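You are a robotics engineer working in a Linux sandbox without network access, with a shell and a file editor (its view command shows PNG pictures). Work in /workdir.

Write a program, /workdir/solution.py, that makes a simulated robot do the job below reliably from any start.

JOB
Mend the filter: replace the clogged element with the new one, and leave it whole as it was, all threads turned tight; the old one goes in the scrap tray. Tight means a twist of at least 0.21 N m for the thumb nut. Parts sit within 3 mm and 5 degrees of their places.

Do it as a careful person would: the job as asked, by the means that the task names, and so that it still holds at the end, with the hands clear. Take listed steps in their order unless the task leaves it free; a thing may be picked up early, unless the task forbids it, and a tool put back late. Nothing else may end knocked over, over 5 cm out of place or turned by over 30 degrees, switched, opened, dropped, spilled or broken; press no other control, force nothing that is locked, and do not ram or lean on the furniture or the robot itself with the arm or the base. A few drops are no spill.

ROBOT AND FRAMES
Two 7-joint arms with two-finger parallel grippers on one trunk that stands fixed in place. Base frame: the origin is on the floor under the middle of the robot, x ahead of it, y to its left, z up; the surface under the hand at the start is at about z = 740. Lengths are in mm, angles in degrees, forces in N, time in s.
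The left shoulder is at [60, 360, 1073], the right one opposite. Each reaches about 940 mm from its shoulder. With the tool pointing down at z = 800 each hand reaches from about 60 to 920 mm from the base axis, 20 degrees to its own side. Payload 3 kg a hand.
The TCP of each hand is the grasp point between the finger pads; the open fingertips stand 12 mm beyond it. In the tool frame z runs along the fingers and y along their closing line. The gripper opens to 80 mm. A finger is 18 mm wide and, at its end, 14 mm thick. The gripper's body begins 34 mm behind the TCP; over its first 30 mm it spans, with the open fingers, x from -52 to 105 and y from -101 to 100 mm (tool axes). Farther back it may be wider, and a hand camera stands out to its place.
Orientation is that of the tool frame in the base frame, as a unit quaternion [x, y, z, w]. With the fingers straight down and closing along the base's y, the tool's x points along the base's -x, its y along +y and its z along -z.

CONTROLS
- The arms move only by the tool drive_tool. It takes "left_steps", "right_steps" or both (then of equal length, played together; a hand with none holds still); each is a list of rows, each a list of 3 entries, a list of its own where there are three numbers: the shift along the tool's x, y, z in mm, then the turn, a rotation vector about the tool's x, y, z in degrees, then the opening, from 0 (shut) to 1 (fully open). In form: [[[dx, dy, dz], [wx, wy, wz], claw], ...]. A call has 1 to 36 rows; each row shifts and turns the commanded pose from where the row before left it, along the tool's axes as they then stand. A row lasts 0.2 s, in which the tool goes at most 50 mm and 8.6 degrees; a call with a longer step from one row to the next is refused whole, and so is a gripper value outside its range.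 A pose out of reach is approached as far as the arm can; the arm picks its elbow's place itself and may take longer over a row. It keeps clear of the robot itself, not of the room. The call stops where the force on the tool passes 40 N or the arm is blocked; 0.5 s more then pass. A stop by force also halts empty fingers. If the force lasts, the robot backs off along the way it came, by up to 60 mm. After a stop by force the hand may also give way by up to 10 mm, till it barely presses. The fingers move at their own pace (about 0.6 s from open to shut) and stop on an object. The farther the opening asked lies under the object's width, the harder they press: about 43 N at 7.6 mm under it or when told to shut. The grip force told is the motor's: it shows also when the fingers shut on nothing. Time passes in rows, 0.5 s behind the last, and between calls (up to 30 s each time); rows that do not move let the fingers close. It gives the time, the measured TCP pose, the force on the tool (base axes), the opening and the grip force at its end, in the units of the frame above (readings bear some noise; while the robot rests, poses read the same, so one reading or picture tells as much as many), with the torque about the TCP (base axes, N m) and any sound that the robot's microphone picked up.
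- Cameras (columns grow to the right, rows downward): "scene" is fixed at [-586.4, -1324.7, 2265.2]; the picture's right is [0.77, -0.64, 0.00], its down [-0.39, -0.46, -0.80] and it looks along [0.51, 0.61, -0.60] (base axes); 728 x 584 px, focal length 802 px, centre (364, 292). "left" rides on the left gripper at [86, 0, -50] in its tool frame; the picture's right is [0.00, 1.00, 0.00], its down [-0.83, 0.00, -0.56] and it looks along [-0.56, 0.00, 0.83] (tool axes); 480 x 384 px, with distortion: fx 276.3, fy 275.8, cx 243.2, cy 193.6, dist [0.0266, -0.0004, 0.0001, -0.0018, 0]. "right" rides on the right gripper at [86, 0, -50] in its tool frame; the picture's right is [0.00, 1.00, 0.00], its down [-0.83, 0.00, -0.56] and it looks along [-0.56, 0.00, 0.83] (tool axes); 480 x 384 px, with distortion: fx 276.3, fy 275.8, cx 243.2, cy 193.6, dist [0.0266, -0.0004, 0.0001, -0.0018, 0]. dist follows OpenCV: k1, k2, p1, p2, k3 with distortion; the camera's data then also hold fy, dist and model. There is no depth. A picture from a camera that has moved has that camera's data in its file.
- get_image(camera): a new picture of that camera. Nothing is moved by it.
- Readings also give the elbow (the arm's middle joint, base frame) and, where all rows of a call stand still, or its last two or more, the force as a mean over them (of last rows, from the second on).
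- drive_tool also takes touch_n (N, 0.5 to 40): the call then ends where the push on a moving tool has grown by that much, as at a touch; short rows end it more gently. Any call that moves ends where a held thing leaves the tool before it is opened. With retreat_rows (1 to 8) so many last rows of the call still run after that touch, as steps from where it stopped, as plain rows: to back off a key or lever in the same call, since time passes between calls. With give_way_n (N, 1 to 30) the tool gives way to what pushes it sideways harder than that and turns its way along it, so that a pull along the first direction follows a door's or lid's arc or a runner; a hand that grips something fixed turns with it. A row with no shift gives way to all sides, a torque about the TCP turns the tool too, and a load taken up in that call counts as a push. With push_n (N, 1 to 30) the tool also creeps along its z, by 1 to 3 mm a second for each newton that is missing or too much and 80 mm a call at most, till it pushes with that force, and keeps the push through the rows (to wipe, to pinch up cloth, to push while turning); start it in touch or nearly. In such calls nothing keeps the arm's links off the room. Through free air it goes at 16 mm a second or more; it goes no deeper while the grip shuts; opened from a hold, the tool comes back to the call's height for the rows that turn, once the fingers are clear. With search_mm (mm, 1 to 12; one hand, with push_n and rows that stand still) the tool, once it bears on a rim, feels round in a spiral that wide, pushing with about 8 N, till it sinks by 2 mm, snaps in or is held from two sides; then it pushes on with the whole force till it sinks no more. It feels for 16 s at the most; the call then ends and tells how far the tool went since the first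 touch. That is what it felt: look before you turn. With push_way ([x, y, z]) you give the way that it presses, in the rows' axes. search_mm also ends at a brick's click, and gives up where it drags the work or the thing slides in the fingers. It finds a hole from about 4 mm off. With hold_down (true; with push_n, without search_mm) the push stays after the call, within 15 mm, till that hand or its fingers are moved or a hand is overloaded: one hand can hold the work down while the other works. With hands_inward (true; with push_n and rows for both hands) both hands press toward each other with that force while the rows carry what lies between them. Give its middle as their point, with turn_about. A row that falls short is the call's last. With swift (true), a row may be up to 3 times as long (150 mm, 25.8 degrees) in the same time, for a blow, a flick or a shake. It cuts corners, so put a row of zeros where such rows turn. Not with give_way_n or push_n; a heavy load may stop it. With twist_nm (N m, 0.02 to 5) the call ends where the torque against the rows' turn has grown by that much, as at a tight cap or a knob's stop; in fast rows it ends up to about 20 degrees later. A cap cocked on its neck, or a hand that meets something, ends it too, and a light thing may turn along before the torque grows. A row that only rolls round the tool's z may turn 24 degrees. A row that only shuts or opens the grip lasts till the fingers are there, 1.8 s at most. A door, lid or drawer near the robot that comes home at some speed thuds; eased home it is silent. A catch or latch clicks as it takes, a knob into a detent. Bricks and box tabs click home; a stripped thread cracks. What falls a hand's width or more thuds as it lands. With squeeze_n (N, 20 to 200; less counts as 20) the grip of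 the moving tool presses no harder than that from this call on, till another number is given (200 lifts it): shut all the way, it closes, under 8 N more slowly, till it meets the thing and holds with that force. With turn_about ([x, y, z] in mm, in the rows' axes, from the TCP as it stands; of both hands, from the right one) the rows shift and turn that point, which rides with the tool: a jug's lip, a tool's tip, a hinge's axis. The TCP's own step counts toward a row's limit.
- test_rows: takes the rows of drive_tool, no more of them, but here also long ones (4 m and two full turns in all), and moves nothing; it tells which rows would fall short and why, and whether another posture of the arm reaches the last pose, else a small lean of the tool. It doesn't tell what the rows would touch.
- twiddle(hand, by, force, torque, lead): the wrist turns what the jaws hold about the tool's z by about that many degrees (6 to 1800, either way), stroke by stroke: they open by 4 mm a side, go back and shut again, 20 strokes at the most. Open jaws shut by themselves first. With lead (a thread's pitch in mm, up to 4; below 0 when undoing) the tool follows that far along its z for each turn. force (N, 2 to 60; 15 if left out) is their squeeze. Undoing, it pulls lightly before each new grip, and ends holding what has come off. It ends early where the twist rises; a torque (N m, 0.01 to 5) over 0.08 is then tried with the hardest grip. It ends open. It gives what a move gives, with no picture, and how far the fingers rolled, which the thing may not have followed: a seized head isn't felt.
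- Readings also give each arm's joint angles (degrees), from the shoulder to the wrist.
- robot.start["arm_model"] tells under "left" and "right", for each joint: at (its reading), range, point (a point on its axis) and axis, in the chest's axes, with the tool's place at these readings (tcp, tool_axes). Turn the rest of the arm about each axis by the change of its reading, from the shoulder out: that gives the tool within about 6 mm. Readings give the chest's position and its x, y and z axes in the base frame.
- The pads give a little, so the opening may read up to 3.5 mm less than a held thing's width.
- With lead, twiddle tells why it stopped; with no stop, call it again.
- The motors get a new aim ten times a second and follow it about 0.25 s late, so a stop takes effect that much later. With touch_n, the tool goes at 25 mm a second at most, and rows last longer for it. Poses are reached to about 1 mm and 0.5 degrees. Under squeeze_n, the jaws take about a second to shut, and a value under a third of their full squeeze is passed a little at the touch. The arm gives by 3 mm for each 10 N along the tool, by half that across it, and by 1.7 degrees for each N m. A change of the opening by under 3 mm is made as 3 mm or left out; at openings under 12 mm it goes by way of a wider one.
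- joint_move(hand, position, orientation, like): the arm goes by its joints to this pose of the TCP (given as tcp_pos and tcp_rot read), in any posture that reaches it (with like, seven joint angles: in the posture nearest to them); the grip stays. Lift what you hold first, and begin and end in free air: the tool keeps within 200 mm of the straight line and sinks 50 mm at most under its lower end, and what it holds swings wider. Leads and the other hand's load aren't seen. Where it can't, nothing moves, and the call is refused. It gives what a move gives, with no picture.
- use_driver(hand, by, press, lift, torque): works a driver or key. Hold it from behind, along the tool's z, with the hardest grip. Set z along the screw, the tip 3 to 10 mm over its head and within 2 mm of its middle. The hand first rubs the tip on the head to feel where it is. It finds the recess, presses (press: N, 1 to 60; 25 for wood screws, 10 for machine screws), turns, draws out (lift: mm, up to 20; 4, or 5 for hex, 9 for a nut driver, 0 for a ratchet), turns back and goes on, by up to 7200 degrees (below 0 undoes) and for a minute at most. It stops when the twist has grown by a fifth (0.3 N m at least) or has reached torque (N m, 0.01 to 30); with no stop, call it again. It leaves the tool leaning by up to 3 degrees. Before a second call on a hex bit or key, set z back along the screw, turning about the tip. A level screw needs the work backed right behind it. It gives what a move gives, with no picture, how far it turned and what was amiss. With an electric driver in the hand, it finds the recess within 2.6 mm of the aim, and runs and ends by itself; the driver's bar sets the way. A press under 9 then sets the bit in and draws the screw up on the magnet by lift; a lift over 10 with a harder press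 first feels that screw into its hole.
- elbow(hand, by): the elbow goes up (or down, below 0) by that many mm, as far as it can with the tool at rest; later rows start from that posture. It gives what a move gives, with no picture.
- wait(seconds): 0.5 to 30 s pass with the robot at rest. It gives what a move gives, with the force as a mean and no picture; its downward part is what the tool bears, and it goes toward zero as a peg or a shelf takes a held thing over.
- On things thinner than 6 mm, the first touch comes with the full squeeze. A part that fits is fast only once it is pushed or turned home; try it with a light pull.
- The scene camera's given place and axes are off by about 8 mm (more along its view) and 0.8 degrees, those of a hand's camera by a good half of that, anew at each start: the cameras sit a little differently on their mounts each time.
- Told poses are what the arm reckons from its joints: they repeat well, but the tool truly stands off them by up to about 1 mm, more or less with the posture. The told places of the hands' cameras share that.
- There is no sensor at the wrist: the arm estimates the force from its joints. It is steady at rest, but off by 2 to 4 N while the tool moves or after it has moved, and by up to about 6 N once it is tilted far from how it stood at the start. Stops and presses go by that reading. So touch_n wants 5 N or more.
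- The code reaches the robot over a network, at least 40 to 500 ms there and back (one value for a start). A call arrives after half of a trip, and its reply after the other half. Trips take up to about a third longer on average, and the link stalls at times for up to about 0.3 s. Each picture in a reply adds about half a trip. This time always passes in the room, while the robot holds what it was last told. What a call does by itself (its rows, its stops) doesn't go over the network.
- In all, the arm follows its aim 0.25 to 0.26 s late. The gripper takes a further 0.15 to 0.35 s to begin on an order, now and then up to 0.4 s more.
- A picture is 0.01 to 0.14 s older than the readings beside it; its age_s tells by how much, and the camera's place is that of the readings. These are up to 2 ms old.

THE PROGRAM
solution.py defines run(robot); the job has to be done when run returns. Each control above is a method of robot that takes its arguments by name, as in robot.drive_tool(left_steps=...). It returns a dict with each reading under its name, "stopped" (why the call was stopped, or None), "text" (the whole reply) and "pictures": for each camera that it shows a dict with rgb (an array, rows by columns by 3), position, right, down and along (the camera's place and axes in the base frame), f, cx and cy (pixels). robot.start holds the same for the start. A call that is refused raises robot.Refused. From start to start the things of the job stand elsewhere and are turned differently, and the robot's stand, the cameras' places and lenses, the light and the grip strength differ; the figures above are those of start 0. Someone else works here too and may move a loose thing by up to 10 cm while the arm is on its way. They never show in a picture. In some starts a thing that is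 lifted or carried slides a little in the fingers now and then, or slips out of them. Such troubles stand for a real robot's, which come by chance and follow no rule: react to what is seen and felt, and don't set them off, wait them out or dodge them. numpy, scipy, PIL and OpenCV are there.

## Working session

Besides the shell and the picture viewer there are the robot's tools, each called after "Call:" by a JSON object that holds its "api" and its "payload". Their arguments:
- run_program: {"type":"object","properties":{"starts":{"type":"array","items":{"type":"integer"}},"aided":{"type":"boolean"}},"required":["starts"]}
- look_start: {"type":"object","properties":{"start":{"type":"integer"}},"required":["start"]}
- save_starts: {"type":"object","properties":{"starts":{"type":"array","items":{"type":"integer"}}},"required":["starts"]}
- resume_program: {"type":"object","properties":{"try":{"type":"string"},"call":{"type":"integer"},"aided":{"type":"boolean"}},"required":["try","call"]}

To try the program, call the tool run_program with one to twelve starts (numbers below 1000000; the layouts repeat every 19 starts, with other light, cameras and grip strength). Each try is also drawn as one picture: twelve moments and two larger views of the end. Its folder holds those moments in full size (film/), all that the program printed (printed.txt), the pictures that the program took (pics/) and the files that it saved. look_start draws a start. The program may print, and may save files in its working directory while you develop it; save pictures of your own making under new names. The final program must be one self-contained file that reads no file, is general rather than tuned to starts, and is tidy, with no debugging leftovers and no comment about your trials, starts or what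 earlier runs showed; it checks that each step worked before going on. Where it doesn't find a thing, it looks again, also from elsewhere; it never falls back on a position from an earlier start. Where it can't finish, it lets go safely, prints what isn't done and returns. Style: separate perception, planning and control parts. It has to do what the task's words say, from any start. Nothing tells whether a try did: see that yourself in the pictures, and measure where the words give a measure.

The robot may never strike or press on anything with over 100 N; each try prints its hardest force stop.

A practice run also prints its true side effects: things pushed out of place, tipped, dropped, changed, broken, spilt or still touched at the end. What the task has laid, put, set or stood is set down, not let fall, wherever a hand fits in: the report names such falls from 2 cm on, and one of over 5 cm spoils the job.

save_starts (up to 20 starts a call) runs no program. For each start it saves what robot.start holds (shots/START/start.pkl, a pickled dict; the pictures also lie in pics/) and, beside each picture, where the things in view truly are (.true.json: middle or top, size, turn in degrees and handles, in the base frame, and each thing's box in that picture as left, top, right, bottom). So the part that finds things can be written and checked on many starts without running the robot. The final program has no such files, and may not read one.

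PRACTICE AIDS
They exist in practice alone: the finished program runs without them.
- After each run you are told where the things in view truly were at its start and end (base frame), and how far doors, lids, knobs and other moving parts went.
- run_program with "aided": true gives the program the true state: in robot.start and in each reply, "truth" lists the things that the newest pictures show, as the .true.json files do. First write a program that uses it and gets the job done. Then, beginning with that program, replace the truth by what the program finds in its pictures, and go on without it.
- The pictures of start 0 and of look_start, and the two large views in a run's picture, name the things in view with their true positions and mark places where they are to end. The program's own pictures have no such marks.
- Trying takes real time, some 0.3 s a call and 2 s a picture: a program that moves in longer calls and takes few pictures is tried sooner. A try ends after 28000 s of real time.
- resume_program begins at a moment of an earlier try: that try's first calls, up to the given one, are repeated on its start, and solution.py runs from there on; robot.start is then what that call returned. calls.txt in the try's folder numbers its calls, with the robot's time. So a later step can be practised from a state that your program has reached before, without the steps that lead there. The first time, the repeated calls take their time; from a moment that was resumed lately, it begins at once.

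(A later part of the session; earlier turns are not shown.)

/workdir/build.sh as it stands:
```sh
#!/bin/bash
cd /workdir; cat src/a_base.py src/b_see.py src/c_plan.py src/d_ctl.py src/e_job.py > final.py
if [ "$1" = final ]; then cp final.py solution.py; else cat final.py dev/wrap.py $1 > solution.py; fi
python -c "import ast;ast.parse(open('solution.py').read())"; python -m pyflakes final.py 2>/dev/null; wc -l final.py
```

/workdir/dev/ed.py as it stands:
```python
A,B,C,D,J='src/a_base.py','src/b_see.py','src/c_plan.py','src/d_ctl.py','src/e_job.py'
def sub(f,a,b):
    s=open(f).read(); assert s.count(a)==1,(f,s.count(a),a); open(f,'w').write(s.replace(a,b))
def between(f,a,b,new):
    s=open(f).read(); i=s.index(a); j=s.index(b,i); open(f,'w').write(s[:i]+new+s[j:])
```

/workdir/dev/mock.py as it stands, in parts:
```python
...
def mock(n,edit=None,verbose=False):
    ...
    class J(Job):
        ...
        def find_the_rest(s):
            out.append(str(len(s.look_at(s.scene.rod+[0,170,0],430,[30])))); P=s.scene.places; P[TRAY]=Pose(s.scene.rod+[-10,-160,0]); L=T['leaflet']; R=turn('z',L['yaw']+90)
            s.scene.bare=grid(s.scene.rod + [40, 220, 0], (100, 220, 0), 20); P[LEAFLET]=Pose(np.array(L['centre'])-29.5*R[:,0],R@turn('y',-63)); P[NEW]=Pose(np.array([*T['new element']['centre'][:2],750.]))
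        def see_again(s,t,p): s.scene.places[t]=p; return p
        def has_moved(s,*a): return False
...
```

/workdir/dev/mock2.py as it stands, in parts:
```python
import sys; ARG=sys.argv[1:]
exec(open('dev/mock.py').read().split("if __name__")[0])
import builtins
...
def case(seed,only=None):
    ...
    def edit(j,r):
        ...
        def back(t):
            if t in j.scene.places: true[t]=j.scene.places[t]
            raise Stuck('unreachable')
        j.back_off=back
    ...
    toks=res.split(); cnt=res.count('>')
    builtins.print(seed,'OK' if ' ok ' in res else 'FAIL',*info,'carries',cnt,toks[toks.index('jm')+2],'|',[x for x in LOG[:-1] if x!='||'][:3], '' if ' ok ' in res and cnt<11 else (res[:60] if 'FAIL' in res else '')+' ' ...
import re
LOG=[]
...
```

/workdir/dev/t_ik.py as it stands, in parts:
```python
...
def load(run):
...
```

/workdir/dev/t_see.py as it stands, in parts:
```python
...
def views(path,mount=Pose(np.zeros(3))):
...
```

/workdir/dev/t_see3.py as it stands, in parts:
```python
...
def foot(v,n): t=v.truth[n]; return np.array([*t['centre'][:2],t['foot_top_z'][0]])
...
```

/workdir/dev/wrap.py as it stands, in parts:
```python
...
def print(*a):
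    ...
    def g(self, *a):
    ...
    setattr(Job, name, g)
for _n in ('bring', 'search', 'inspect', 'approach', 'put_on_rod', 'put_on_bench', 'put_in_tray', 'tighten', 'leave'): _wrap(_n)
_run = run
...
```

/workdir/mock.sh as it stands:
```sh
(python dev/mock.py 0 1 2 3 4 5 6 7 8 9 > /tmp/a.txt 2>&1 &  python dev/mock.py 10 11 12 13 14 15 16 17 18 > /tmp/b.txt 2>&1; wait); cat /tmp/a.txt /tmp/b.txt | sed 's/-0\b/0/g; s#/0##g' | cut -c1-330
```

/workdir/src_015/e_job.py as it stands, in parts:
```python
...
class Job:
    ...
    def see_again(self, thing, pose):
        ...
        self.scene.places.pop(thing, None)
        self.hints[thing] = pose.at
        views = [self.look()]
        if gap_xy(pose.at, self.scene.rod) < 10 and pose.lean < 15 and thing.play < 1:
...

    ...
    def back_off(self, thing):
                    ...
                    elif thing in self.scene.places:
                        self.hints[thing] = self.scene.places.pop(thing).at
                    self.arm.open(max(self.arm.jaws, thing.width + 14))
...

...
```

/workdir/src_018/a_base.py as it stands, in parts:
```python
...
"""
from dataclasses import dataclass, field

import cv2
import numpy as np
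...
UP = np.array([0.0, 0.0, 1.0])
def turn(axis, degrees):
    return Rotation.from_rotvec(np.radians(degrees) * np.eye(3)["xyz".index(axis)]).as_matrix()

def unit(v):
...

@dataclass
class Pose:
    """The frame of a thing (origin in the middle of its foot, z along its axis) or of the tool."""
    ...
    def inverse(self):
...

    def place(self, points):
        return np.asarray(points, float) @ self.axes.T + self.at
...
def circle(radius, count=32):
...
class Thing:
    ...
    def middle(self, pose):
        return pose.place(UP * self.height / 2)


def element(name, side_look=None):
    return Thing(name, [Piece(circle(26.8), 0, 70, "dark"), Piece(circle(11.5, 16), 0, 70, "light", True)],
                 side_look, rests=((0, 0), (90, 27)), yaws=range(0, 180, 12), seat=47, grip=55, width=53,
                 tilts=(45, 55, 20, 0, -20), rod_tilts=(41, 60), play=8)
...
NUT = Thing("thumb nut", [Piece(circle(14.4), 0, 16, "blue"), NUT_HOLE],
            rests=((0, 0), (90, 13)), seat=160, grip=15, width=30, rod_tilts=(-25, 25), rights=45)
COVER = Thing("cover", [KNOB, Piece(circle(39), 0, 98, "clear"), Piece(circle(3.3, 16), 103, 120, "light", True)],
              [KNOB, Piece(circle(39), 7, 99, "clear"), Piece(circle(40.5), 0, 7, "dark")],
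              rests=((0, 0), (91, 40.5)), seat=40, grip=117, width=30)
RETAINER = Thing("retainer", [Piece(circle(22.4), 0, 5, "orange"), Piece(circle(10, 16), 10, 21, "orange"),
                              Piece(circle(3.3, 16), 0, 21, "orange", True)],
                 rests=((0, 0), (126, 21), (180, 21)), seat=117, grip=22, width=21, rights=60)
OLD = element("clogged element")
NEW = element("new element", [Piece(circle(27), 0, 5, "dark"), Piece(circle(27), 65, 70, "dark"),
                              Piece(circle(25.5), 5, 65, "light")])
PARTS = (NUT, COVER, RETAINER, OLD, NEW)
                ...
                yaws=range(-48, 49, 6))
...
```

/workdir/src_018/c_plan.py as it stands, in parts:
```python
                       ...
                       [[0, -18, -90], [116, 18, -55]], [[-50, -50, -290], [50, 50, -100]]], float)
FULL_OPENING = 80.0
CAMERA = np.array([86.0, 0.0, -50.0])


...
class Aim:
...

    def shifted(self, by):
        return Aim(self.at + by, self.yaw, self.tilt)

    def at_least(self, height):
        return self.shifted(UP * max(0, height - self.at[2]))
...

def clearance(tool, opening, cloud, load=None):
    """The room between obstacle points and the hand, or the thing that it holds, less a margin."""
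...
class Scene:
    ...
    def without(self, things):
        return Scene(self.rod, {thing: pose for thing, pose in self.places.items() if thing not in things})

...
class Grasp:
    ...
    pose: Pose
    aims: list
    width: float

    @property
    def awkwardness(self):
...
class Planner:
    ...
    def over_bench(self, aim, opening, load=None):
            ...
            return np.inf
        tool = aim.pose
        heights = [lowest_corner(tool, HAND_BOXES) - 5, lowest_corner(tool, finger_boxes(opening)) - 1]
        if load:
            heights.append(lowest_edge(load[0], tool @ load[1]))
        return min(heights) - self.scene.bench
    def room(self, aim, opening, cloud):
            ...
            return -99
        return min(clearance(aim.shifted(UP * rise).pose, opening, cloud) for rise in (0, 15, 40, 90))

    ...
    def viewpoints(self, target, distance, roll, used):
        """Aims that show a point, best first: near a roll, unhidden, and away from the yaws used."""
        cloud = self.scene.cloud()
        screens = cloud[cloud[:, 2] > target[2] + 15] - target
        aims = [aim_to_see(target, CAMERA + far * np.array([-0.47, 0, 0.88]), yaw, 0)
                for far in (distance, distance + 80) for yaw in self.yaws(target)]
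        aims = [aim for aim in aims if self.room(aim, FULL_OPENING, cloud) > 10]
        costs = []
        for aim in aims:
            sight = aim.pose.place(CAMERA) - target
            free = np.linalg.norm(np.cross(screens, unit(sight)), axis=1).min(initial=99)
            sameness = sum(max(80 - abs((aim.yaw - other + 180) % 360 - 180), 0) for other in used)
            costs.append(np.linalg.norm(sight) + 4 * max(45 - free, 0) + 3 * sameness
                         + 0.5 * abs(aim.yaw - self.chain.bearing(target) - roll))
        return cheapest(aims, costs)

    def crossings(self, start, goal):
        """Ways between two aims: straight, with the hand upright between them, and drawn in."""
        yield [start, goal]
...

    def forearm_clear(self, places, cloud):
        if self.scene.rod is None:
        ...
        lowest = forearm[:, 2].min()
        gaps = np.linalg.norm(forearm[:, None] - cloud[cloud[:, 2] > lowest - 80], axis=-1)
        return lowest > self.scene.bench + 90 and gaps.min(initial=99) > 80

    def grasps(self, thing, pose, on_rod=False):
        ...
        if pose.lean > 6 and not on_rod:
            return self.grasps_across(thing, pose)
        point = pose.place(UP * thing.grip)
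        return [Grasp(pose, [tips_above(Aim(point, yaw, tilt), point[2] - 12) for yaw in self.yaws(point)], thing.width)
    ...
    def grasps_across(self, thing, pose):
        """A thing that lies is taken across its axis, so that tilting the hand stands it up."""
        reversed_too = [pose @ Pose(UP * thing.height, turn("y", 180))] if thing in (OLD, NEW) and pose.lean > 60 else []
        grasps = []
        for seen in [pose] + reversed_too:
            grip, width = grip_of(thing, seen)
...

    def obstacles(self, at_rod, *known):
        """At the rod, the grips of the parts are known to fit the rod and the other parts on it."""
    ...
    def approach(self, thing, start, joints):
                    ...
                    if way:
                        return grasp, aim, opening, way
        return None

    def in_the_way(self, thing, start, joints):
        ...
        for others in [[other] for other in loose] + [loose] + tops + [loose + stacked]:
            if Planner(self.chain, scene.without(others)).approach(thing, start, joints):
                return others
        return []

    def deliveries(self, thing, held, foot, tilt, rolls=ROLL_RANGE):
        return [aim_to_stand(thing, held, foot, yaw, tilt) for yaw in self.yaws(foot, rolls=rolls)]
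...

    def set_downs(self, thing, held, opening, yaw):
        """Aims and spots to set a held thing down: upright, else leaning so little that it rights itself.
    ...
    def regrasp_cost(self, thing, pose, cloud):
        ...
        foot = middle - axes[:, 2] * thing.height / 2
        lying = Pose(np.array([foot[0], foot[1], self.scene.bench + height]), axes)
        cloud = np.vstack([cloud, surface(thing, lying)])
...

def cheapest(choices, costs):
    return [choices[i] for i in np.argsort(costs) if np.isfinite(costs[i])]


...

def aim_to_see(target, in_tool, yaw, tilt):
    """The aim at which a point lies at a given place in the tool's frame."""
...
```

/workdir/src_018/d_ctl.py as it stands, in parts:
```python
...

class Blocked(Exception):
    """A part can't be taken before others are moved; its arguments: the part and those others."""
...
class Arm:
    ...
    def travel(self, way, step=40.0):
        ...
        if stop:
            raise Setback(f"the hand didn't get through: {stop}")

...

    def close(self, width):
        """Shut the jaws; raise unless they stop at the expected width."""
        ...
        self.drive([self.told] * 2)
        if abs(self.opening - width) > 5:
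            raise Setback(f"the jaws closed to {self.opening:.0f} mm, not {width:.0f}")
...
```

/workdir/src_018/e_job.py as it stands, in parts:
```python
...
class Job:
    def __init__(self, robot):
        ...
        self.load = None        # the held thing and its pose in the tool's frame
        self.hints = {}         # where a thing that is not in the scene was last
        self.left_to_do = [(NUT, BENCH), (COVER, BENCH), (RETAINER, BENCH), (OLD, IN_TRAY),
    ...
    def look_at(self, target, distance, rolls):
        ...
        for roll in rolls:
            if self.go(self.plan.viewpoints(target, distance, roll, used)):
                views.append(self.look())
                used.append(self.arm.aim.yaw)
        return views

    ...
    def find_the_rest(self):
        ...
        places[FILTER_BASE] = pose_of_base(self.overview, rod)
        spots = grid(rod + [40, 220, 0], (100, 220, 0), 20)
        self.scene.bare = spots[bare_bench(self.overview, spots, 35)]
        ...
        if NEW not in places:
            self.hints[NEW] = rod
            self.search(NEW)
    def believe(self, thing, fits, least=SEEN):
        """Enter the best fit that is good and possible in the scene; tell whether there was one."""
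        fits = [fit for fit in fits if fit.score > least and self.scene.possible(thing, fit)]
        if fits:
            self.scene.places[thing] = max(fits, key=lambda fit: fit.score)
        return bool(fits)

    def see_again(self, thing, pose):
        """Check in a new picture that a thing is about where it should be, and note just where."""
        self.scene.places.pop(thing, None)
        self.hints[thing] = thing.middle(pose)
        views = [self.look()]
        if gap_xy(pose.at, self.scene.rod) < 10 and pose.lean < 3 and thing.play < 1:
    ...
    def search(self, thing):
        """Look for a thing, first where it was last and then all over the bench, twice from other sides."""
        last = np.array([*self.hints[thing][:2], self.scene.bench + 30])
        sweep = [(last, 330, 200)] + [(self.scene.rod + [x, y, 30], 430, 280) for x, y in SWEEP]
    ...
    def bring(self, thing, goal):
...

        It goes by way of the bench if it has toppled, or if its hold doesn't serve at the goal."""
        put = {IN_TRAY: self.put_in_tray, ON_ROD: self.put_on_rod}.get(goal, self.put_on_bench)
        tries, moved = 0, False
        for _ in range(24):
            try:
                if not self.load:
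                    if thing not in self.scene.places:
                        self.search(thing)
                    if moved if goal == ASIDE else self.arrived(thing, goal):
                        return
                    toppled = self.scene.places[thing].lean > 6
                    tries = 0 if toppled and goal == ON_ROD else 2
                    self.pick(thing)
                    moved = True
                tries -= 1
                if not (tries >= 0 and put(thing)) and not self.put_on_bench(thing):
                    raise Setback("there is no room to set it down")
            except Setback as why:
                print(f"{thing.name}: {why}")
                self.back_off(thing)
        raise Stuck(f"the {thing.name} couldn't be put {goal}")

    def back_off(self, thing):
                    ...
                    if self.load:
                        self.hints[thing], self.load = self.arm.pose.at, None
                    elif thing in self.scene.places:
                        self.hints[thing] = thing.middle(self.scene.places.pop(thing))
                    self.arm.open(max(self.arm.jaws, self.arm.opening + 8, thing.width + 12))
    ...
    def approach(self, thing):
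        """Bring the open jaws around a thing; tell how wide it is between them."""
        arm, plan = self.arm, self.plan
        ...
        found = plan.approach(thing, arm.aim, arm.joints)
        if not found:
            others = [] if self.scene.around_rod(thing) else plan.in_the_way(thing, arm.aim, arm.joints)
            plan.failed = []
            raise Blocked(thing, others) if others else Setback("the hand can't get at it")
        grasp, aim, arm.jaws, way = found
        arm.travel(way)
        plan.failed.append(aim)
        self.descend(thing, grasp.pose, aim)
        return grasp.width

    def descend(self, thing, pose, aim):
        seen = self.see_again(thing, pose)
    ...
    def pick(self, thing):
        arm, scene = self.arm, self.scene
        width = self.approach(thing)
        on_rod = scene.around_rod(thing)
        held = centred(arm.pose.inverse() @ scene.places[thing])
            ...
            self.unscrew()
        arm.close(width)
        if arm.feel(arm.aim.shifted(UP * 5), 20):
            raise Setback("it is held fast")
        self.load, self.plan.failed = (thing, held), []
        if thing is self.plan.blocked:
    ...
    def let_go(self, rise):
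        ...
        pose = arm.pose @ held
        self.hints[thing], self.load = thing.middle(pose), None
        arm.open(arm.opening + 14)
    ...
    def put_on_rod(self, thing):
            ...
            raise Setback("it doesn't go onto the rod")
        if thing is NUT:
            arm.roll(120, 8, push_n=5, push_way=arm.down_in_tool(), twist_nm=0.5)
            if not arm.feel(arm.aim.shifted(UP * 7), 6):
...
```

```bash
cd /workdir && python - <<'E'
exec(open('dev/ed.py').read())
# things
sub(A,'''        return pose.place(UP * self.height / 2)
''','''        return pose.place(UP * self.height / 2)

    def reversed(self, pose):
        """The pose of the thing in the same place, but end for end."""
        return pose @ Pose(UP * self.height, turn("y", 180), pose.score)
''')
sub(A,'''    def place(self, points):''','''    def shifted(self, by):
        return Pose(self.at + by, self.axes, self.score)

    def place(self, points):''')
# clearance
between(C,'def clearance(','@dataclass\nclass Scene','''def gaps(tool, opening, cloud, load=None):
    """The distances from obstacle points to the hand's body, to its fingers and to what it holds."""
    local = tool.inverse().place(cloud)
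    local = local[(np.abs(local - [0, 0, -90]) < [170, 150, 240]).all(axis=1)]
    to_load = 99
    if load:
        thing, held = load
        own = held.inverse().place(local)
        beside = np.hypot(own[:, 0], own[:, 1]) - thing.radius
        beyond = np.abs(own[:, 2] - thing.height / 2) - thing.height / 2
        to_load = np.maximum(beside, beyond).min(initial=99)
    return box_distance(local, HAND_BOXES), box_distance(local, finger_boxes(opening)), to_load


def clearance(tool, opening, cloud):
    """The room around a slowly moving hand, less a margin that is smaller at the fingers."""
    to_body, to_fingers, _ = gaps(tool, opening, cloud)
    return min(to_body - 6, 3 * (to_fingers - 1))


''')
between(C,'''        cloud = self.scene.cloud()
        lowest = min(start''','    def forearm_clear','''        cloud = self.scene.cloud()
        lowest = min(start.at[2], goal.at[2])
        levels = np.arange(lowest, max(start.at[2], goal.at[2], lowest + 300) + 1, 25)
        for margin, crossing in product((20, 11), self.crossings(start, goal)):
            for level in levels:
                across = [aim.at_least(level) for aim in crossing]
                if all(self.over_bench(aim, opening, load) > 15 and min(gaps(aim.pose, opening, cloud, load)) > margin
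                       for aim in steps_through(across, 12, 6)):
                    way = [start, *across, goal]
                    places = self.chain.follow(joints, steps_through(way + ([then] if then else []), 60, 15))
                    if places and self.forearm_clear(places, cloud):
                        return way[1:]
                    break
        return None

''')
sub(A,'from dataclasses import dataclass, field\n','from dataclasses import dataclass, field\nfrom itertools import islice, product\n')
sub(C,'''        gaps = np.linalg.norm(forearm[:, None] - cloud[cloud[:, 2] > lowest - 80], axis=-1)
        return lowest > self.scene.bench + 90 and gaps.min(initial=99) > 80''','''        distances = np.linalg.norm(forearm[:, None] - cloud[cloud[:, 2] > lowest - 80], axis=-1)
        return lowest > self.scene.bench + 90 and distances.min(initial=99) > 80''')
sub(C,'''        aims = [aim for aim in aims if self.room(aim, FULL_OPENING, cloud) > 10]''','''        aims = [aim for aim in aims if aim.at[0] > CLEAR_OF_TRUNK and self.room(aim, FULL_OPENING, cloud) > 10]''')
sub(C,'FULL_OPENING = 80.0\n','FULL_OPENING = 80.0\nCLEAR_OF_TRUNK = 280.0\n')
sub(C,'''        reversed_too = [pose @ Pose(UP * thing.height, turn("y", 180))] if thing in (OLD, NEW) and pose.lean > 60 else []
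        grasps = []
        for seen in [pose] + reversed_too:''','''        grasps = []
        for seen in (pose, thing.reversed(pose)) if thing in (OLD, NEW) and pose.lean > 60 else [pose]:''')
between(C,'    def deliveries(','    def set_downs','''    def shove(self, thing, start, joints):
        """How the shut fingers can push a thing to a freer place: their way there, their aim and the push."""
        pose, cloud = self.scene.places[thing], self.scene.cloud(thing)
        skin = surface(thing, pose)
        everything = np.vstack([cloud, skin])
        highest = skin[:, 2].max() - 5 if pose.lean > 30 else pose.at[2] + min(25, thing.height - 5)
        for push in islice(self.pushes(thing, pose, cloud), 8):
            for level in np.arange(self.scene.bench + 2, highest, 9):
                aims = [aim_behind(skin, thing.middle(pose), unit(push), level, yaw, tilt)
                        for yaw in self.yaws(pose.at) for tilt in (0, 15, 30, -20)]
                for aim in self.ranked(aims, 0, everything, start.yaw)[:6]:
                    if all(clearance(step.pose, 0, cloud) > -3 and self.chain.stretch(step) < 0.985
                           for step in aim.steps_to(aim.shifted(push), 12, 1)):
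                        way = self.route(start, joints, aim.shifted(UP * 70), 0, then=aim)
                        if way:
                            return way, aim, push
        return None

    def pushes(self, thing, pose, cloud):
        """Unhindered shifts of a thing, in different directions, to bare spots where it could be taken."""
        def free(shift):
            return distance_to(thing, pose.shifted(shift), cloud)

        shifts = [shift for shift in (self.scene.bare - thing.middle(pose)) * [1, 1, 0]
                  if 30 < np.linalg.norm(shift) < 130]
        least, given = min(free(0), 8) - 3, []
        for shift in cheapest(shifts, [0.6 * np.linalg.norm(shift) - min(free(shift), 70) for shift in shifts]):
            if (all(unit(shift) @ unit(other) < 0.96 for other in given)
                    and all(free(shift * share) > least for share in np.linspace(0.1, 1, 10))
                    and np.isfinite(self.grasp_cost(thing, pose.shifted(shift), cloud))):
                given.append(shift)
                yield shift

    def deliveries(self, thing, held, foot, tilt, rolls=ROLL_RANGE):
        return [aim_to_stand(thing, held, foot, yaw, tilt) for yaw in self.yaws(foot, rolls=rolls)]

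    def parking(self, thing):
        """Bare spots left of the filter and their costs: low where near it and far from other things."""
        scene = self.scene
        spots = scene.bare[(np.abs(scene.bare - scene.rod - [40, 220, 0]) < [101, 221, 1]).all(axis=1)]
        reach = np.linalg.norm(spots[:, :2] - self.chain.points[0, :2], axis=1)
        costs = np.linalg.norm(spots - scene.rod, axis=1) + np.maximum(400 - reach, 0) + 2 * np.maximum(reach - 680, 0)
        for other, pose in scene.places.items():
            free = np.linalg.norm(spots[:, None, :2] - surface(other, pose)[:, :2], axis=-1).min(axis=1) - thing.radius
            wanted = max(55, 90 * (other is LEAFLET or thing is NEW), 130 * ({thing, other} == {COVER, NEW}),
                         260 * (other is self.blocked))
            costs += np.where(free < 25, np.inf, 3 * np.maximum(wanted - free, 0))
        return [(spots[i], costs[i] / 5) for i in cheapest(range(len(spots)), costs)]

''')
between(C,'''        lying = Pose(np.array([foot[0]''','\n\ndef cheapest','''        return self.grasp_cost(thing, Pose(np.array([foot[0], foot[1], self.scene.bench + height]), axes), cloud)

    def grasp_cost(self, thing, pose, cloud):
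        """The cost of the handiest grasp that would fit a thing at a pose."""
        cloud = np.vstack([cloud, surface(thing, pose)]) if pose.lean > 6 else cloud
        costs = (self.cost(aim, grasp.width + 12, cloud, aim.yaw) + 3 * grasp.awkwardness
                 for grasp in self.grasps(thing, pose) for aim in grasp.aims)
        return next(filter(np.isfinite, costs), np.inf)
''')
between(C,'''    to_load = 99
''','''    return box_distance(local, HAND_BOXES), box''','''    to_load = distance_to(*load, local) if load else 99
''')
sub(C,'''def gaps(tool''','''def distance_to(thing, pose, points):
    """From the nearest of some points to the cylinder around a thing."""
    own = pose.inverse().place(points)
    beside = np.hypot(own[:, 0], own[:, 1]) - thing.radius
    beyond = np.abs(own[:, 2] - thing.height / 2) - thing.height / 2
    return float(np.maximum(beside, beyond).min(initial=99))


def gaps(tool''')
sub(C,'''def aim_to_see(''','''def aim_behind(skin, middle, way, level, yaw, tilt):
    """The aim at which the shut fingers, their tips on a level, are about to push some points along a way."""
    aim, fingers = Aim(np.zeros(3), yaw, tilt), finger_boxes(0)[::2]
    front = (fingers * (way @ aim.pose.axes)).max(axis=1).sum(axis=1).max()
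    back = ((skin[skin[:, 2] > level - 2] - middle) @ way).min()
    spot = middle + way * (back - front - 3)
    return aim.shifted([spot[0], spot[1], level - lowest_corner(aim.pose, fingers)])


def aim_to_see(''')
# control
sub(D,'''class Blocked(''','''class OutOfReach(Setback):
    """The hand ended short of its aim, without meeting anything."""


class Blocked(''')
sub(D,'''            raise Setback(f"the hand didn't get through: {stop}")''','''            raise (OutOfReach if stop == "fell short" else Setback)(f"the hand didn't get through: {stop}")''')
# job
sub(J,'''self.hints = {}         # where a thing that is not in the scene was last''','''self.hints = {}         # the last pose of a thing that is not in the scene
        self.shoves = 0         # pushes in a row that haven't freed a thing''')
sub(J,'''            if self.go(self.plan.viewpoints(target, distance, roll, used)):
                views.append(self.look())
                used.append(self.arm.aim.yaw)
''','''            try:
                if not self.go(self.plan.viewpoints(target, distance, roll, used)):
                    continue
            except OutOfReach as why:
                print(why)
            views.append(self.look())
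            used.append(self.arm.aim.yaw)
''')
sub(J,'spots = grid(rod + [40, 220, 0], (100, 220, 0), 20)','spots = grid(rod + [0, 120, 0], (220, 420, 0), 20)')
sub(J,'self.hints[NEW] = rod','self.hints[NEW] = Pose(rod)')
between(J,'''        """Enter the best fit that''','    def see_again','''        """Enter the best fit that is good and possible in the scene; tell whether there was one.

        The nut looks the same from both ends, so it is taken to point as it last did."""
        fits = best_first(fit for fit in fits if fit.score > least and self.scene.possible(thing, fit))
        if fits:
            last = self.scene.places.get(thing) or self.hints.get(thing)
            turned = thing is NUT and fits[0].axes[:, 2] @ last.axes[:, 2] < 0
            self.scene.places[thing] = thing.reversed(fits[0]) if turned else fits[0]
        return bool(fits)

''')
sub(J,'''        self.hints[thing] = thing.middle(pose)
        views''','''        self.hints[thing] = pose
        views''')
sub(J,'np.array([*self.hints[thing][:2], self','np.array([*thing.middle(self.hints[thing])[:2], self')
between(J,'''        It goes by way of the bench if it has toppled''','''                    toppled = self''','''        It goes by way of the bench if it has toppled, or if its hold doesn't serve at the goal.
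        If it has fallen into its final place, it is set down there anew."""
        put = {IN_TRAY: self.put_in_tray, ON_ROD: self.put_on_rod}.get(goal, self.put_on_bench)
        tries, moved, fell = 0, False, False
        for _ in range(24):
            try:
                if not self.load:
                    if thing not in self.scene.places:
                        self.search(thing)
                    anew = fell and goal != BENCH and self.plan.approach(thing, self.arm.aim, self.arm.joints)
                    if (moved if goal == ASIDE else self.arrived(thing, goal)) and not anew:
                        return
''')
sub(J,'''                print(f"{thing.name}: {why}")
                self.back_off(thing)
        raise Stuck(f"the {thing.name} couldn't''','''                print(f"{thing.name}: {why}")
                fell = bool(self.load) and not self.arm.gripped
                self.back_off(thing)
        raise Stuck(f"the {thing.name} couldn't''')
sub(J,'''                    self.pick(thing)
                    moved = True''','''                    self.pick(thing)
                    moved, fell = True, False''')
sub(J,'self.hints[thing], self.load = self.arm.pose.at, None','self.hints[thing], self.load = self.arm.pose @ self.load[1], None')
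sub(J,'self.hints[thing] = thing.middle(self.scene.places.pop(thing))','self.hints[thing] = self.scene.places.pop(thing)')
sub(J,'self.hints[thing], self.load = thing.middle(pose), None','self.hints[thing], self.load = pose, None')
between(J,'''        if not found:
            others''','''        grasp, aim, arm.jaws''','''        if not found:
            plan.failed = []
            if not self.scene.around_rod(thing):
                self.free(thing)
            raise Setback("the hand can't get at it there")
''')
sub(J,'''    def descend(self''','''    def free(self, thing):
        """Push a thing out of a tight place; where that doesn't help, have others moved."""
        arm = self.arm
        self.shoves += 1
        found = self.shoves % 4 and self.plan.shove(thing, arm.aim, arm.joints)
        if not found:
            others = self.plan.in_the_way(thing, arm.aim, arm.joints)
            if others:
                raise Blocked(thing, others)
            return
        way, aim, push = found
        arm.open(0)
        arm.travel(way)
        if not arm.feel(aim, 10):
            arm.feel(aim.shifted(push), 20)
            self.scene.places[thing] = self.scene.places[thing].shifted((arm.pose.at - aim.at) * [1, 1, 0])
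            arm.feel(arm.aim.shifted(-5 * unit(push)), 20)
        arm.rise(70)

    def descend(self''')
sub(J,'''        self.load, self.plan.failed = (thing, held), []''','''        self.load, self.plan.failed, self.shoves = (thing, held), [], 0''')
sub(J,'''        if thing is NUT:
            arm.roll(120''','''        if thing is NUT and proud < -3.5:
            print(f"{NUT.name}: it slides over the thread, so it is upside down")
            self.load = (NUT, NUT.reversed(self.load[1]))
            arm.rise(hover - proud, 10)
            return False
        if thing is NUT:
            arm.roll(120''')
E
sed -i "s/'put_in_tray', 'tighten'/'put_in_tray', 'free', 'tighten'/" dev/wrap.py
./build.sh && grep -n "hints" src/e_job.py | cut -c1-150; bash mock.sh | cut -c1-120
```

```text
1583 final.py
22:        self.hints = {}         # the last pose of a thing that is not in the scene
145:            self.hints[NEW] = Pose(rod)
154:            last = self.scene.places.get(thing) or self.hints.get(thing)
162:        self.hints[thing] = pose
195:        last = np.array([*thing.middle(self.hints[thing])[:2], self.scene.bench + 30])
278:                        self.hints[thing], self.load = self.arm.pose @ self.load[1], None
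280:                        self.hints[thing] = self.scene.places.pop(thing)
371:        self.hints[thing], self.load = pose, None
0 ok [410.   0.] rows 616 251 room 12 jm 1 5s xxxxxxxxx 1 thu<39 >60,120@-45 cov<-31 >-40,160@-45 ret<-31 >60,220@-101 c
1 ok [410.  50.] rows 668 278 room 11 jm 1 5s xxxxxxxxx 1 thu<39 >60,120@-45 cov<-31 >80,300@-73 ret<-31 >40,200@81 clo<
2 ok [560.  50.] rows 654 257 room 13 jm 2 5s xxxxxxxxx 1 thu<39 >-60,120@-3 cov<-3 >-60,300@-31 ret<-3 >-20,200@-17 clo
3 ok [460.   0.] rows 653 268 room 21 jm 1 5s xxxxxxxxx 1 thu<39 >60,120@53 cov<67 >20,340@25 ret<67 >40,220@-101 clo<-7
4 ok [460. 100.] rows 670 262 room 11 jm 1 6s xxxxxxxxx 1 thu<39 >-60,120@95 cov<95 >0,380@39 ret<81 >-40,240@95 clo<95/
5 ok [ 460. -100.] rows 634 258 room 24 jm 1 5s xxxxxxxxx 1 thu<39 >-60,120@25 cov<25 >-20,220@11 ret<25 >20,340@-59 clo
6 ok [610.   0.] rows 661 257 room 32 jm 2 5s xxxxxxxxx 1 thu<39 >-60,120@-3 cov<-3 >-60,320@-31 ret<-3 >80,240@-59 clo<
7 ok [410.   0.] rows 650 262 room 14 jm 2 5s xxxxxxxxx 1 thu<39 >80,160@11 cov<25 >60,300@-17 ret<11 >100,80@-115 clo<-
8 ok [710.   0.] rows 668 259 room 27 jm 1 4s xxxxxxxxx 1 thu<39 >-60,120@-3 cov<-3 >-60,320@-31 ret<-3 >-60,200@-31 clo
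9 ok [460. -50.] rows 646 262 room 16 jm 1 5s xxxxxxxxx 1 thu<39 >-40,260@-17 cov<-3 >0,380@-45 ret<-3 >60,120@53 clo<67
10 ok [460.   0.] rows 643 266 room 23 jm 1 5s xxxxxxxxx 1 thu<39 >60,120@-45 cov<-31 >100,220@-59 ret<-31 >-20,160@67 c
11 ok [410.  50.] rows 644 261 room 11 jm 1 5s xxxxxxxxx 1 thu<39 >80,180@11 cov<39 >80,300@-3 ret<39 >0,220@53 clo<81/4
12 ok [760.  50.] rows 668 259 room 13 jm 1 4s -x-x-xxxx 1 thu<39 >-60,180@11 cov<25 >-60,300@-3 ret<11 >-60,100@-3 clo<
13 ok [760.  50.] rows 661 267 room 23 jm 2 5s -x-x-xxxx 1 thu<39 >-60,200@-45 cov<-31 >-20,300@-45 ret<-31 >0,160@-101 
14 ok [410.   0.] rows 652 258 room 13 jm 2 7s xxxxxxxxx 1 thu<39 >40,180@-59 cov<-45 >20,300@-73 ret<-45 >100,80@-101 c
15 ok [410. -50.] rows 647 260 room 21 jm 1 6s xxxxxxxxx 1 thu<39 >60,120@-45 cov<-31 >100,340@-73 ret<-31 >-60,100@-17 
16 ok [410.   0.] rows 650 262 room 16 jm 1 5s xxxxxxxxx 1 thu<39 >40,140@-31 cov<-17 >20,240@-45 ret<-17 >60,380@-59 cl
17 ok [510. -50.] rows 662 262 room 26 jm 2 4s xxxxxxxxx 1 thu<39 >-60,200@-3 cov<11 >0,320@-17 ret<11 >120,320@-31 clo<
18 ok [410. -50.] rows 638 258 room 17 jm 1 5s xxxxxxxxx 1 thu<39 >80,160@11 cov<25 >80,300@-17 ret<11 >0,220@53 clo<67/
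```

```bash
cd /workdir && python - <<'E'
exec(open('dev/ed.py').read())
sub('dev/mock.py',"s.scene.bare=grid(s.scene.rod + [40, 220, 0], (100, 220, 0), 20); P[LEAFLET]","P[LEAFLET]")
sub('dev/mock.py',"        def see_again(s","""            g=grid(s.scene.rod+[0,120,0],(220,420,0),20); d=g-s.scene.rod; cl=s.scene.cloud()
            s.scene.bare=g[(d[:,0]>-90)&(d[:,1]>-200)&(np.linalg.norm(g[:,None,:2]-cl[:,:2],axis=-1).min(axis=1)>35)]
        def see_again(s""")
sub('dev/mock2.py',"""            raise Stuck('unreachable')""","""            cnt[0]+=1; j.out.append('SH%s'%(t.middle(true[t])-j.scene.rod)[:2].round().tolist())
            if cnt[0]>5: raise Stuck('unreachable')
            bo(t)""")
sub('dev/mock2.py',"        true={}\n","        true={}; cnt=[0]\n")
sub('dev/mock2.py',"[x for x in LOG[:-1] if x!='||'][:3],","[x[-30:] for x in LOG[:-1] if x!='||' and 'get at' not in x][:3],'shoves',res.count('SH['),")
E
(timeout 560 python dev/mock2.py 0 30 > /tmp/a.txt 2>&1 & timeout 560 python dev/mock2.py 30 60 > /tmp/b.txt 2>&1; wait); cat /tmp/a.txt /tmp/b.txt | grep -v "shoves 0 *$" | cut -c1-220; cat /tmp/a.txt /tmp/b.txt | wc -l
```

```text
0 FAIL (6, 'cover', [94.0, 36.0], 91, -44) carries 6 67s | [] shoves 6 0 FAIL unreachable [410.   0.] rows 437 173 room 12 jm 1 67s 
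1 FAIL (3, 'clogged element', [92.0, -31.0], 90, 52) carries 3 97s | [] shoves 6 1 FAIL unreachable [410.  50.] rows 294 93 room 11 jm 1 97s  
5 OK (5, 'retainer', [11.0, 113.0], 126, -125) carries 10 16s | [] shoves 1 
13 FAIL (7, 'thumb nut', [26.0, -61.0], 90, 103) carries 7 9s | [] shoves 6 13 FAIL unreachable [760.  50.] rows 547 233 room 23 jm 2 9s 
14 OK (1, 'cover', [131.0, 55.0], 91, -91) carries 8 15s | [] shoves 1 
15 OK (7, 'thumb nut', [127.0, 37.0], 90, 124) carries 9 11s | [] shoves 1 
18 OK (7, 'thumb nut', [161.0, 92.0], 90, 101) carries 9 21s | [] shoves 1 
21 FAIL (2, 'retainer', [119.0, 74.0], 126, -104) carries 2 51s | [] shoves 6 2 FAIL unreachable [560.  50.] rows 218 52 room 25 jm 1 51s  
23 FAIL (0, 'thumb nut', [108.0, 94.0], 90, 46) carries 0 55s | [] shoves 6 4 FAIL unreachable [460. 100.] rows 120 0 room 12 jm 1 55s x 
30 FAIL (0, 'thumb nut', [84.0, 69.0], 90, 118) carries 0 107s | [] shoves 6 11 FAIL unreachable [410.  50.] rows 115 0 room 11 jm 1 107s 
31 FAIL (4, 'new element', [100.0, -75.0], 0, 0) carries 4 10s | [] shoves 6 12 FAIL unreachable [760.  50.] rows 341 102 room 31 jm 1 10 
35 OK (0, 'thumb nut', [98.0, 160.0], 90, -67) carries 8 8s | [] shoves 1 
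37 FAIL (1, 'cover', [80.0, 67.0], 91, -57) carries 1 28s | [] shoves 6 18 FAIL unreachable [410. -50.] rows 162 20 room 21 jm 1 28s 
42 OK (0, 'thumb nut', [127.0, -63.0], 90, 133) carries 8 38s | [] shoves 2 
51 FAIL (3, 'clogged element', [89.0, 128.0], 90, -75) carries 3 28s | [] shoves 6 13 FAIL unreachable [760.  50.] rows 283 83 room 31 jm 1 28s 
52 OK (7, 'thumb nut', [129.0, 5.0], 90, -173) carries 10 16s | [] shoves 1 
55 OK (7, 'thumb nut', [15.0, 121.0], 90, 79) carries 9 8s | [] shoves 1 
56 FAIL (2, 'retainer', [-76.0, -48.0], 126, 129) carries 2 28s | [] shoves 6 18 FAIL unreachable [410. -50.] rows 213 52 room 21 jm 1 28s 
59 FAIL (6, 'cover', [105.0, 65.0], 91, -80) carries 6 32s | [] shoves 6 2 FAIL unreachable [560.  50.] rows 477 177 room 13 jm 2 32s 
58
```

```bash
cd /workdir && cat > dev/t_shove.py <<'E'
import sys; A=sys.argv[1:]; sys.argv=['x','0','0']
exec(open('dev/mock2.py').read())
import builtins
def dbg(self,thing,start,joints):
    pose, cloud = self.scene.places[thing], self.scene.cloud(thing); skin=surface(thing,pose); ev=np.vstack([cloud,skin]); rod=self.scene.rod
    L=self.scene.places[LEAFLET]; foot=L.place([-148,0,0]); n=unit(L.axes[:,2]*[1,1,0])
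    builtins.print(' thing',thing.name,(thing.middle(pose)-rod).round(),'head %.0f'%pose.heading,'leaflet foot',(foot-rod).round(),'dist %.0f'%((thing.middle(pose)-foot)@n),'free %.0f'%distance_to(thing,pose,cloud),{t.name[:3]:(p.at-rod)[:2].round().tolist() for t,p in self.scene.places.items() if t in PARTS and t is not thing})
    highest = skin[:, 2].max() - 5 if pose.lean > 30 else pose.at[2] + min(25, thing.height - 5)
    for push in islice(self.pushes(thing,pose,cloud),8):
        r=[]
        for level in np.arange(self.scene.bench + 2, highest, 9):
            aims = [aim_behind(skin, thing.middle(pose), unit(push), level, yaw, tilt) for yaw in self.yaws(pose.at) for tilt in (0, 15, 30, -20)]
            r.append((len(self.ranked(aims,0,ev,0)),round(max(self.room(a,0,ev) for a in aims))))
        builtins.print('   push',push.round(),r)
    raise Stuck('dbg')
Planner.shove=dbg
for s in A: case(int(s))
E
python dev/t_shove.py 0 1 21 23 30 37 56 59 | grep -v FAIL | cut -c1-200
```

```text
 thing cover [94. 36. 39.] head -44 leaflet foot [176.  -3.   1.] dist 84 free 3 {'thu': [60.0, 120.0], 'clo': [-10.0, -160.0], 'new': [0.0, 0.0], 'ret': [-0.0, -0.0]}
 thing clogged element [ 92. -31.  27.] head 52 leaflet foot [153.  31.   1.] dist 45 free 5 {'new': [-66.0, 172.0], 'thu': [60.0, 120.0], 'cov': [80.0, 300.0], 'ret': [40.0, 200.0]}
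 thing retainer [119.  74.  15.] head -104 leaflet foot [154.  27.   1.] dist 25 free 4 {'clo': [0.0, 0.0], 'new': [40.0, 128.0], 'thu': [-60.0, 120.0], 'cov': [-60.0, 300.0]}
 thing thumb nut [108.  94.  13.] head 46 leaflet foot [140.  39.   1.] dist 14 free 5 {'cov': [0.0, 0.0], 'ret': [0.0, 0.0], 'clo': [0.0, 0.0], 'new': [15.0, 184.0]}
 thing thumb nut [84. 69. 13.] head 118 leaflet foot [167.  80.   1.] dist 77 free 27 {'cov': [0.0, 0.0], 'ret': [0.0, 0.0], 'clo': [0.0, 0.0], 'new': [-10.0, 119.0]}
   push [36. 91. -0.] [(0, -5), (0, -5), (0, -4)]
   push [-64. 111.  -0.] [(2, 5), (2, 9), (2, 8)]
 thing cover [80. 67. 39.] head -57 leaflet foot [158.  15.   1.] dist 86 free 9 {'ret': [0.0, 0.0], 'clo': [0.0, 0.0], 'new': [-31.0, 129.0], 'thu': [80.0, 160.0]}
 thing retainer [-76. -48.  15.] head 129 leaflet foot [158.  15.   1.] dist 218 free 5 {'clo': [0.0, 0.0], 'new': [-31.0, 129.0], 'thu': [80.0, 160.0], 'cov': [80.0, 300.0]}
 thing cover [105.  65.  39.] head -80 leaflet foot [154.  27.   1.] dist 40 free 12 {'thu': [-60.0, 120.0], 'clo': [-10.0, -160.0], 'new': [0.0, 0.0], 'ret': [-0.0, 0.0]}
```

```bash
cd /workdir && python - <<'E'
exec(open('dev/ed.py').read())
between(C,'    def pushes(','    def deliveries(','''    def pushes(self, thing, pose, cloud):
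        """Unhindered shifts of a thing that keep it on the bench, in different directions.

        First come those after which it can be taken, then those that bring it nearer to open bench."""
        def free(shift):
            return distance_to(thing, pose.shifted(shift), cloud)

        to_bare = (self.scene.bare - thing.middle(pose)) * [1, 1, 0]
        to_open = (self.scene.rod + PARKING - thing.middle(pose)) * [1, 1, 0]
        shifts, least = [], min(free(0), 0) - 3
        for way in np.c_[circle(1, 24), np.zeros(24)]:
            unhindered = takewhile(lambda shift: free(shift) > least, way * np.arange(10, 140, 10)[:, None])
            shifts += [shift for shift in list(unhindered)[3::3]
                       if min(way) > -0.01 or np.linalg.norm(to_bare - shift, axis=1).min(initial=99) < 15]
        roomy = cheapest(shifts, [0.6 * np.linalg.norm(shift) - min(free(shift), 70) for shift in shifts])
        gains = [np.linalg.norm(to_open) - np.linalg.norm(to_open - shift) for shift in shifts]
        onward = cheapest(shifts, [-gain if gain > 25 else np.inf for gain in gains])
        given = []
        for rank, shift in enumerate(roomy + onward):
            if all(unit(shift) @ unit(other) < 0.99 for other in given) and (
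                    rank >= len(roomy) or np.isfinite(self.grasp_cost(thing, pose.shifted(shift), cloud))):
                given.append(shift)
                yield shift

''')
sub(A,'import islice, product','import product, takewhile')
sub(C,'for push in islice(self.pushes(thing, pose, cloud), 8):','for push in self.pushes(thing, pose, cloud):')
sub(C,'scene.bare - scene.rod - [40, 220, 0]','scene.bare - scene.rod - PARKING')
sub(C,'CLEAR_OF_TRUNK = 280.0\n','CLEAR_OF_TRUNK = 280.0\nPARKING = np.array([40.0, 220.0, 0.0])      # from the rod to the middle of the area where parts are put aside\n')
sub(C,'''        return Scene(self.rod, {thing: pose for thing, pose in self.places.items() if thing not in things})''','''        return Scene(self.rod, {thing: pose for thing, pose in self.places.items() if thing not in things}, self.bare)''')
sub(C,'''            if Planner(self.chain, scene.without(others)).approach(thing, start, joints):
''','''            freed = Planner(self.chain, scene.without(others))
            if others and (freed.approach(thing, start, joints) or freed.shove(thing, start, joints)):
''')
sub(C,'''                aims = [aim_behind(skin, thing.middle(pose), unit(push), level, yaw, tilt)
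                        for yaw in self.yaws(pose.at) for tilt in (0, 15, 30, -20)]
''','''                aims = [aim_behind(skin, thing.middle(pose), unit(push), level, yaw, tilt)
                        for yaw in self.yaws(pose.at) for tilt in (0, 20, 40, -20)]
''')
sub(C,'np.arange(self.scene.bench + 2, highest, 9)','np.linspace(self.scene.bench + 2, highest, 4)')
sub(C,'''        return min(clearance(aim.shifted(UP * rise).pose, opening, cloud) for rise in (0, 15, 40, 90))''','''        tool = aim.pose
        room = clearance(tool, opening, cloud)
        rises = (15, 40, 90) if room > -3 else ()
        return min([room] + [clearance(tool.shifted(UP * rise), opening, cloud) for rise in rises])''')
sub(A,'''    return Rotation.from_rotvec(np.radians(degrees) * np.eye(3)["xyz".index(axis)]).as_matrix()''','''    c, s = np.cos(np.radians(degrees)), np.sin(np.radians(degrees))
    return np.array({"y": [[c, 0, s], [0, 1, 0], [-s, 0, c]], "z": [[c, -s, 0], [s, c, 0], [0, 0, 1]]}[axis])''')
E
grep -c 'turn("x"' src/*.py; ./build.sh
cat > /tmp/m.sh <<'E'
for s in "$@"; do python dev/mock2.py $s $((s+1)) 420; done
E
(timeout 560 bash /tmp/m.sh 0 1 21 23 13 51 > /tmp/a.txt 2>&1 & timeout 560 bash /tmp/m.sh 30 37 56 59 31 > /tmp/b.txt 2>&1; wait); cat /tmp/a.txt /tmp/b.txt | sed -E 's/@-?[0-9]+\/-?[0-9]+//g; s/<-?[0-9]+\/-?[0-9]+//g; s/\.0//g' | cut -c1-420
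```

```text
src/a_base.py:0
src/b_see.py:0
src/c_plan.py:0
src/d_ctl.py:0
src/e_job.py:0
1598 final.py
0 OK (6, 'cover', [94, 36], 91, -44) carries 9 9s | [] shoves 2 
1 OK (3, 'clogged element', [92, -31], 90, 52) carries 8 8s | [] shoves 2 
21 OK (2, 'retainer', [119, 74], 126, -104) carries 9 9s | [] shoves 2 
23 OK (0, 'thumb nut', [108, 94], 90, 46) carries 10 72s | ['tainer and the clogged element'] shoves 2 
13 FAIL (7, 'thumb nut', [26, -61], 90, 103) carries 7 7s | [] shoves 6 13 FAIL unreachable [760.  50.] rows 547 233 room 23 jm 2 7s  SH[26, -61] SH[26, -61] SH[26, -61] SH[26, -61] SH[26, -61] SH[26, -61]
51 OK (3, 'clogged element', [89, 128], 90, -75) carries 8 7s | [] shoves 2 
30 OK (0, 'thumb nut', [84, 69], 90, 118) carries 8 8s | [] shoves 1 
37 OK (1, 'cover', [80, 67], 91, -57) carries 9 9s | ['over: blocked by the thumb nut'] shoves 2 
56 FAIL (2, 'retainer', [-76, -48], 126, 129) carries 2 8s | [] shoves 6 18 FAIL unreachable [410. -50.] rows 213 52 room 21 jm 1 8s   SH[-76, -48] SH[-76, -48] SH[-76, -48] SH[-76, -48] SH[-76, -48] SH[-76, -48]
59 OK (6, 'cover', [105, 65], 91, -80) carries 9 7s | [] shoves 1 
31 FAIL (4, 'new element', [100, -75], 0, 0) carries 4 26s | [] shoves 6 12 FAIL unreachable [760.  50.] rows 341 102 room 31 jm 1 26  SH[100, -75] SH[100, -75] SH[100, -75] SH[100, -75] SH[100, -75] SH[100, -75]
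```

```bash
cd /workdir && python - <<'E'
exec(open('dev/ed.py').read())
sub(C,'''    aims: list
    width: float
''','''    aims: list
    width: float
    slack: float = 5.0      # how far the shut jaws may be from that width
''')
sub(C,'''            return self.grasps_across(thing, pose)
''','''            return self.grasps_across(thing, pose) + self.grasps_anyhow(thing, pose)
''')
sub(C,'''    def obstacles(self''','''    def grasps_anyhow(self, thing, pose):
        """A small thing that lies in a tight place can be taken from any side, to be put down in the open."""
        point, width = thing.middle(pose), 2 * thing.radius
        return [Grasp(pose, [tips_above(Aim(point, yaw, tilt), lowest_edge(thing, pose) + 2)
                             for yaw in self.yaws(point)], width, width - 4)
                for tilt in (0, 20, 35, 50, -20) if thing in (NUT, RETAINER)]

    def obstacles(self''')
sub(C,'''                 for grasp in self.grasps(thing, pose) for aim in grasp.aims)''','''                 for grasp in grasps for aim in grasp.aims)''')
sub(C,'''        cloud = np.vstack([cloud, surface(thing, pose)]) if pose.lean > 6 else cloud
''','''        grasps = (self.grasps_across if pose.lean > 6 else self.grasps)(thing, pose)
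        cloud = np.vstack([cloud, surface(thing, pose)]) if pose.lean > 6 else cloud
''')
sub(D,'def close(self, width):','def close(self, width, slack=5.0):')
sub(D,'if abs(self.opening - width) > 5:','if abs(self.opening - width) > slack:')
sub(J,'''"""Bring the open jaws around a thing; tell how wide it is between them."""''','''"""Bring the open jaws around a thing; tell which grasp that is."""''')
sub(J,'        return grasp.width\n','        return grasp\n')
sub(J,'        width = self.approach(thing)\n','        grasp = self.approach(thing)\n')
sub(J,'        arm.close(width)\n','        arm.close(grasp.width, grasp.slack)\n')
sub(J,'tries = 0 if toppled and goal == ON_ROD else 2','tries = 0 if toppled and goal != IN_TRAY else 2')
sub(J,'''                if not (tries >= 0 and put(thing)) and not self.put_on_bench(thing):
                    raise Setback("there is no room to set it down")
''','''                if tries < 0 or not put(thing):
                    if not self.put_on_bench(thing):
                        raise Setback("there is no room to set it down")
                    self.scene.places.pop(thing, None)
''')
sub('dev/mock.py','r.w=w;','r.w=w.width;')
E
./build.sh
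(timeout 570 python dev/mock2.py 60 130 > /tmp/a.txt 2>&1 & (bash /tmp/m.sh 13 56; timeout 540 python dev/mock2.py 130 200 )> /tmp/b.txt 2>&1; wait); cat /tmp/a.txt /tmp/b.txt | grep -v "shoves [012] *$" | sed -E 's/@-?[0-9]+\/-?[0-9]+//g; s/<-?[0-9]+\/-?[0-9]+//g; s/\.0//g' | cut -c1-220; cat /tmp/a.txt /tmp/b.txt | wc -l
```

```text
1609 final.py
65 OK (1, 'cover', [115, 7], 91, -39) carries 8 5s | [] shoves 3 
69 FAIL (0, 'thumb nut', [-51, -178], 90, -77) carries 0 41s | [] shoves 6 12 FAIL unreachable [760.  50.] rows 120 0 room 31 jm 1 41s  
85 FAIL (5, 'retainer', [-41, -68], 126, 83) carries 5 24s | [] shoves 6 9 FAIL unreachable [460. -50.] rows 402 151 room 16 jm 1 24s 
88 FAIL (4, 'new element', [110, -68], 90, 99) carries 4 19s | [] shoves 6 12 FAIL unreachable [760.  50.] rows 341 102 room 31 jm 1 19 
89 FAIL (6, 'cover', [105, -70], 91, 126) carries 6 7s | [] shoves 6 13 FAIL unreachable [760.  50.] rows 474 186 room 23 jm 2 7s 
13 FAIL (7, 'thumb nut', [26, -61], 90, 103) carries 7 9s | [] shoves 6 13 FAIL unreachable [760.  50.] rows 547 233 room 23 jm 2 9s  SH[26, -61] SH[26, -61] SH[26, -61] SH[26, -61] SH[26, -61] SH[26, -61]
141 FAIL (3, 'clogged element', [97, -40], 90, 49) carries 3 65s | [] shoves 6 8 FAIL unreachable [710.   0.] rows 358 78 room 27 jm 1 65s  
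155 FAIL (0, 'thumb nut', [-55, -69], 90, 130) carries 0 13s | [] shoves 6 3 FAIL unreachable [460.   0.] rows 113 0 room 23 jm 1 13s x 
160 FAIL (0, 'thumb nut', [119, 7], 90, 127) carries 0 44s | [] shoves 6 8 FAIL unreachable [710.   0.] rows 124 0 room 34 jm 1 44s x 
164 FAIL (4, 'new element', [114, 21], 90, 86) carries 4 7s | [] shoves 6 12 FAIL unreachable [760.  50.] rows 341 102 room 31 jm 1 7s 
78
```

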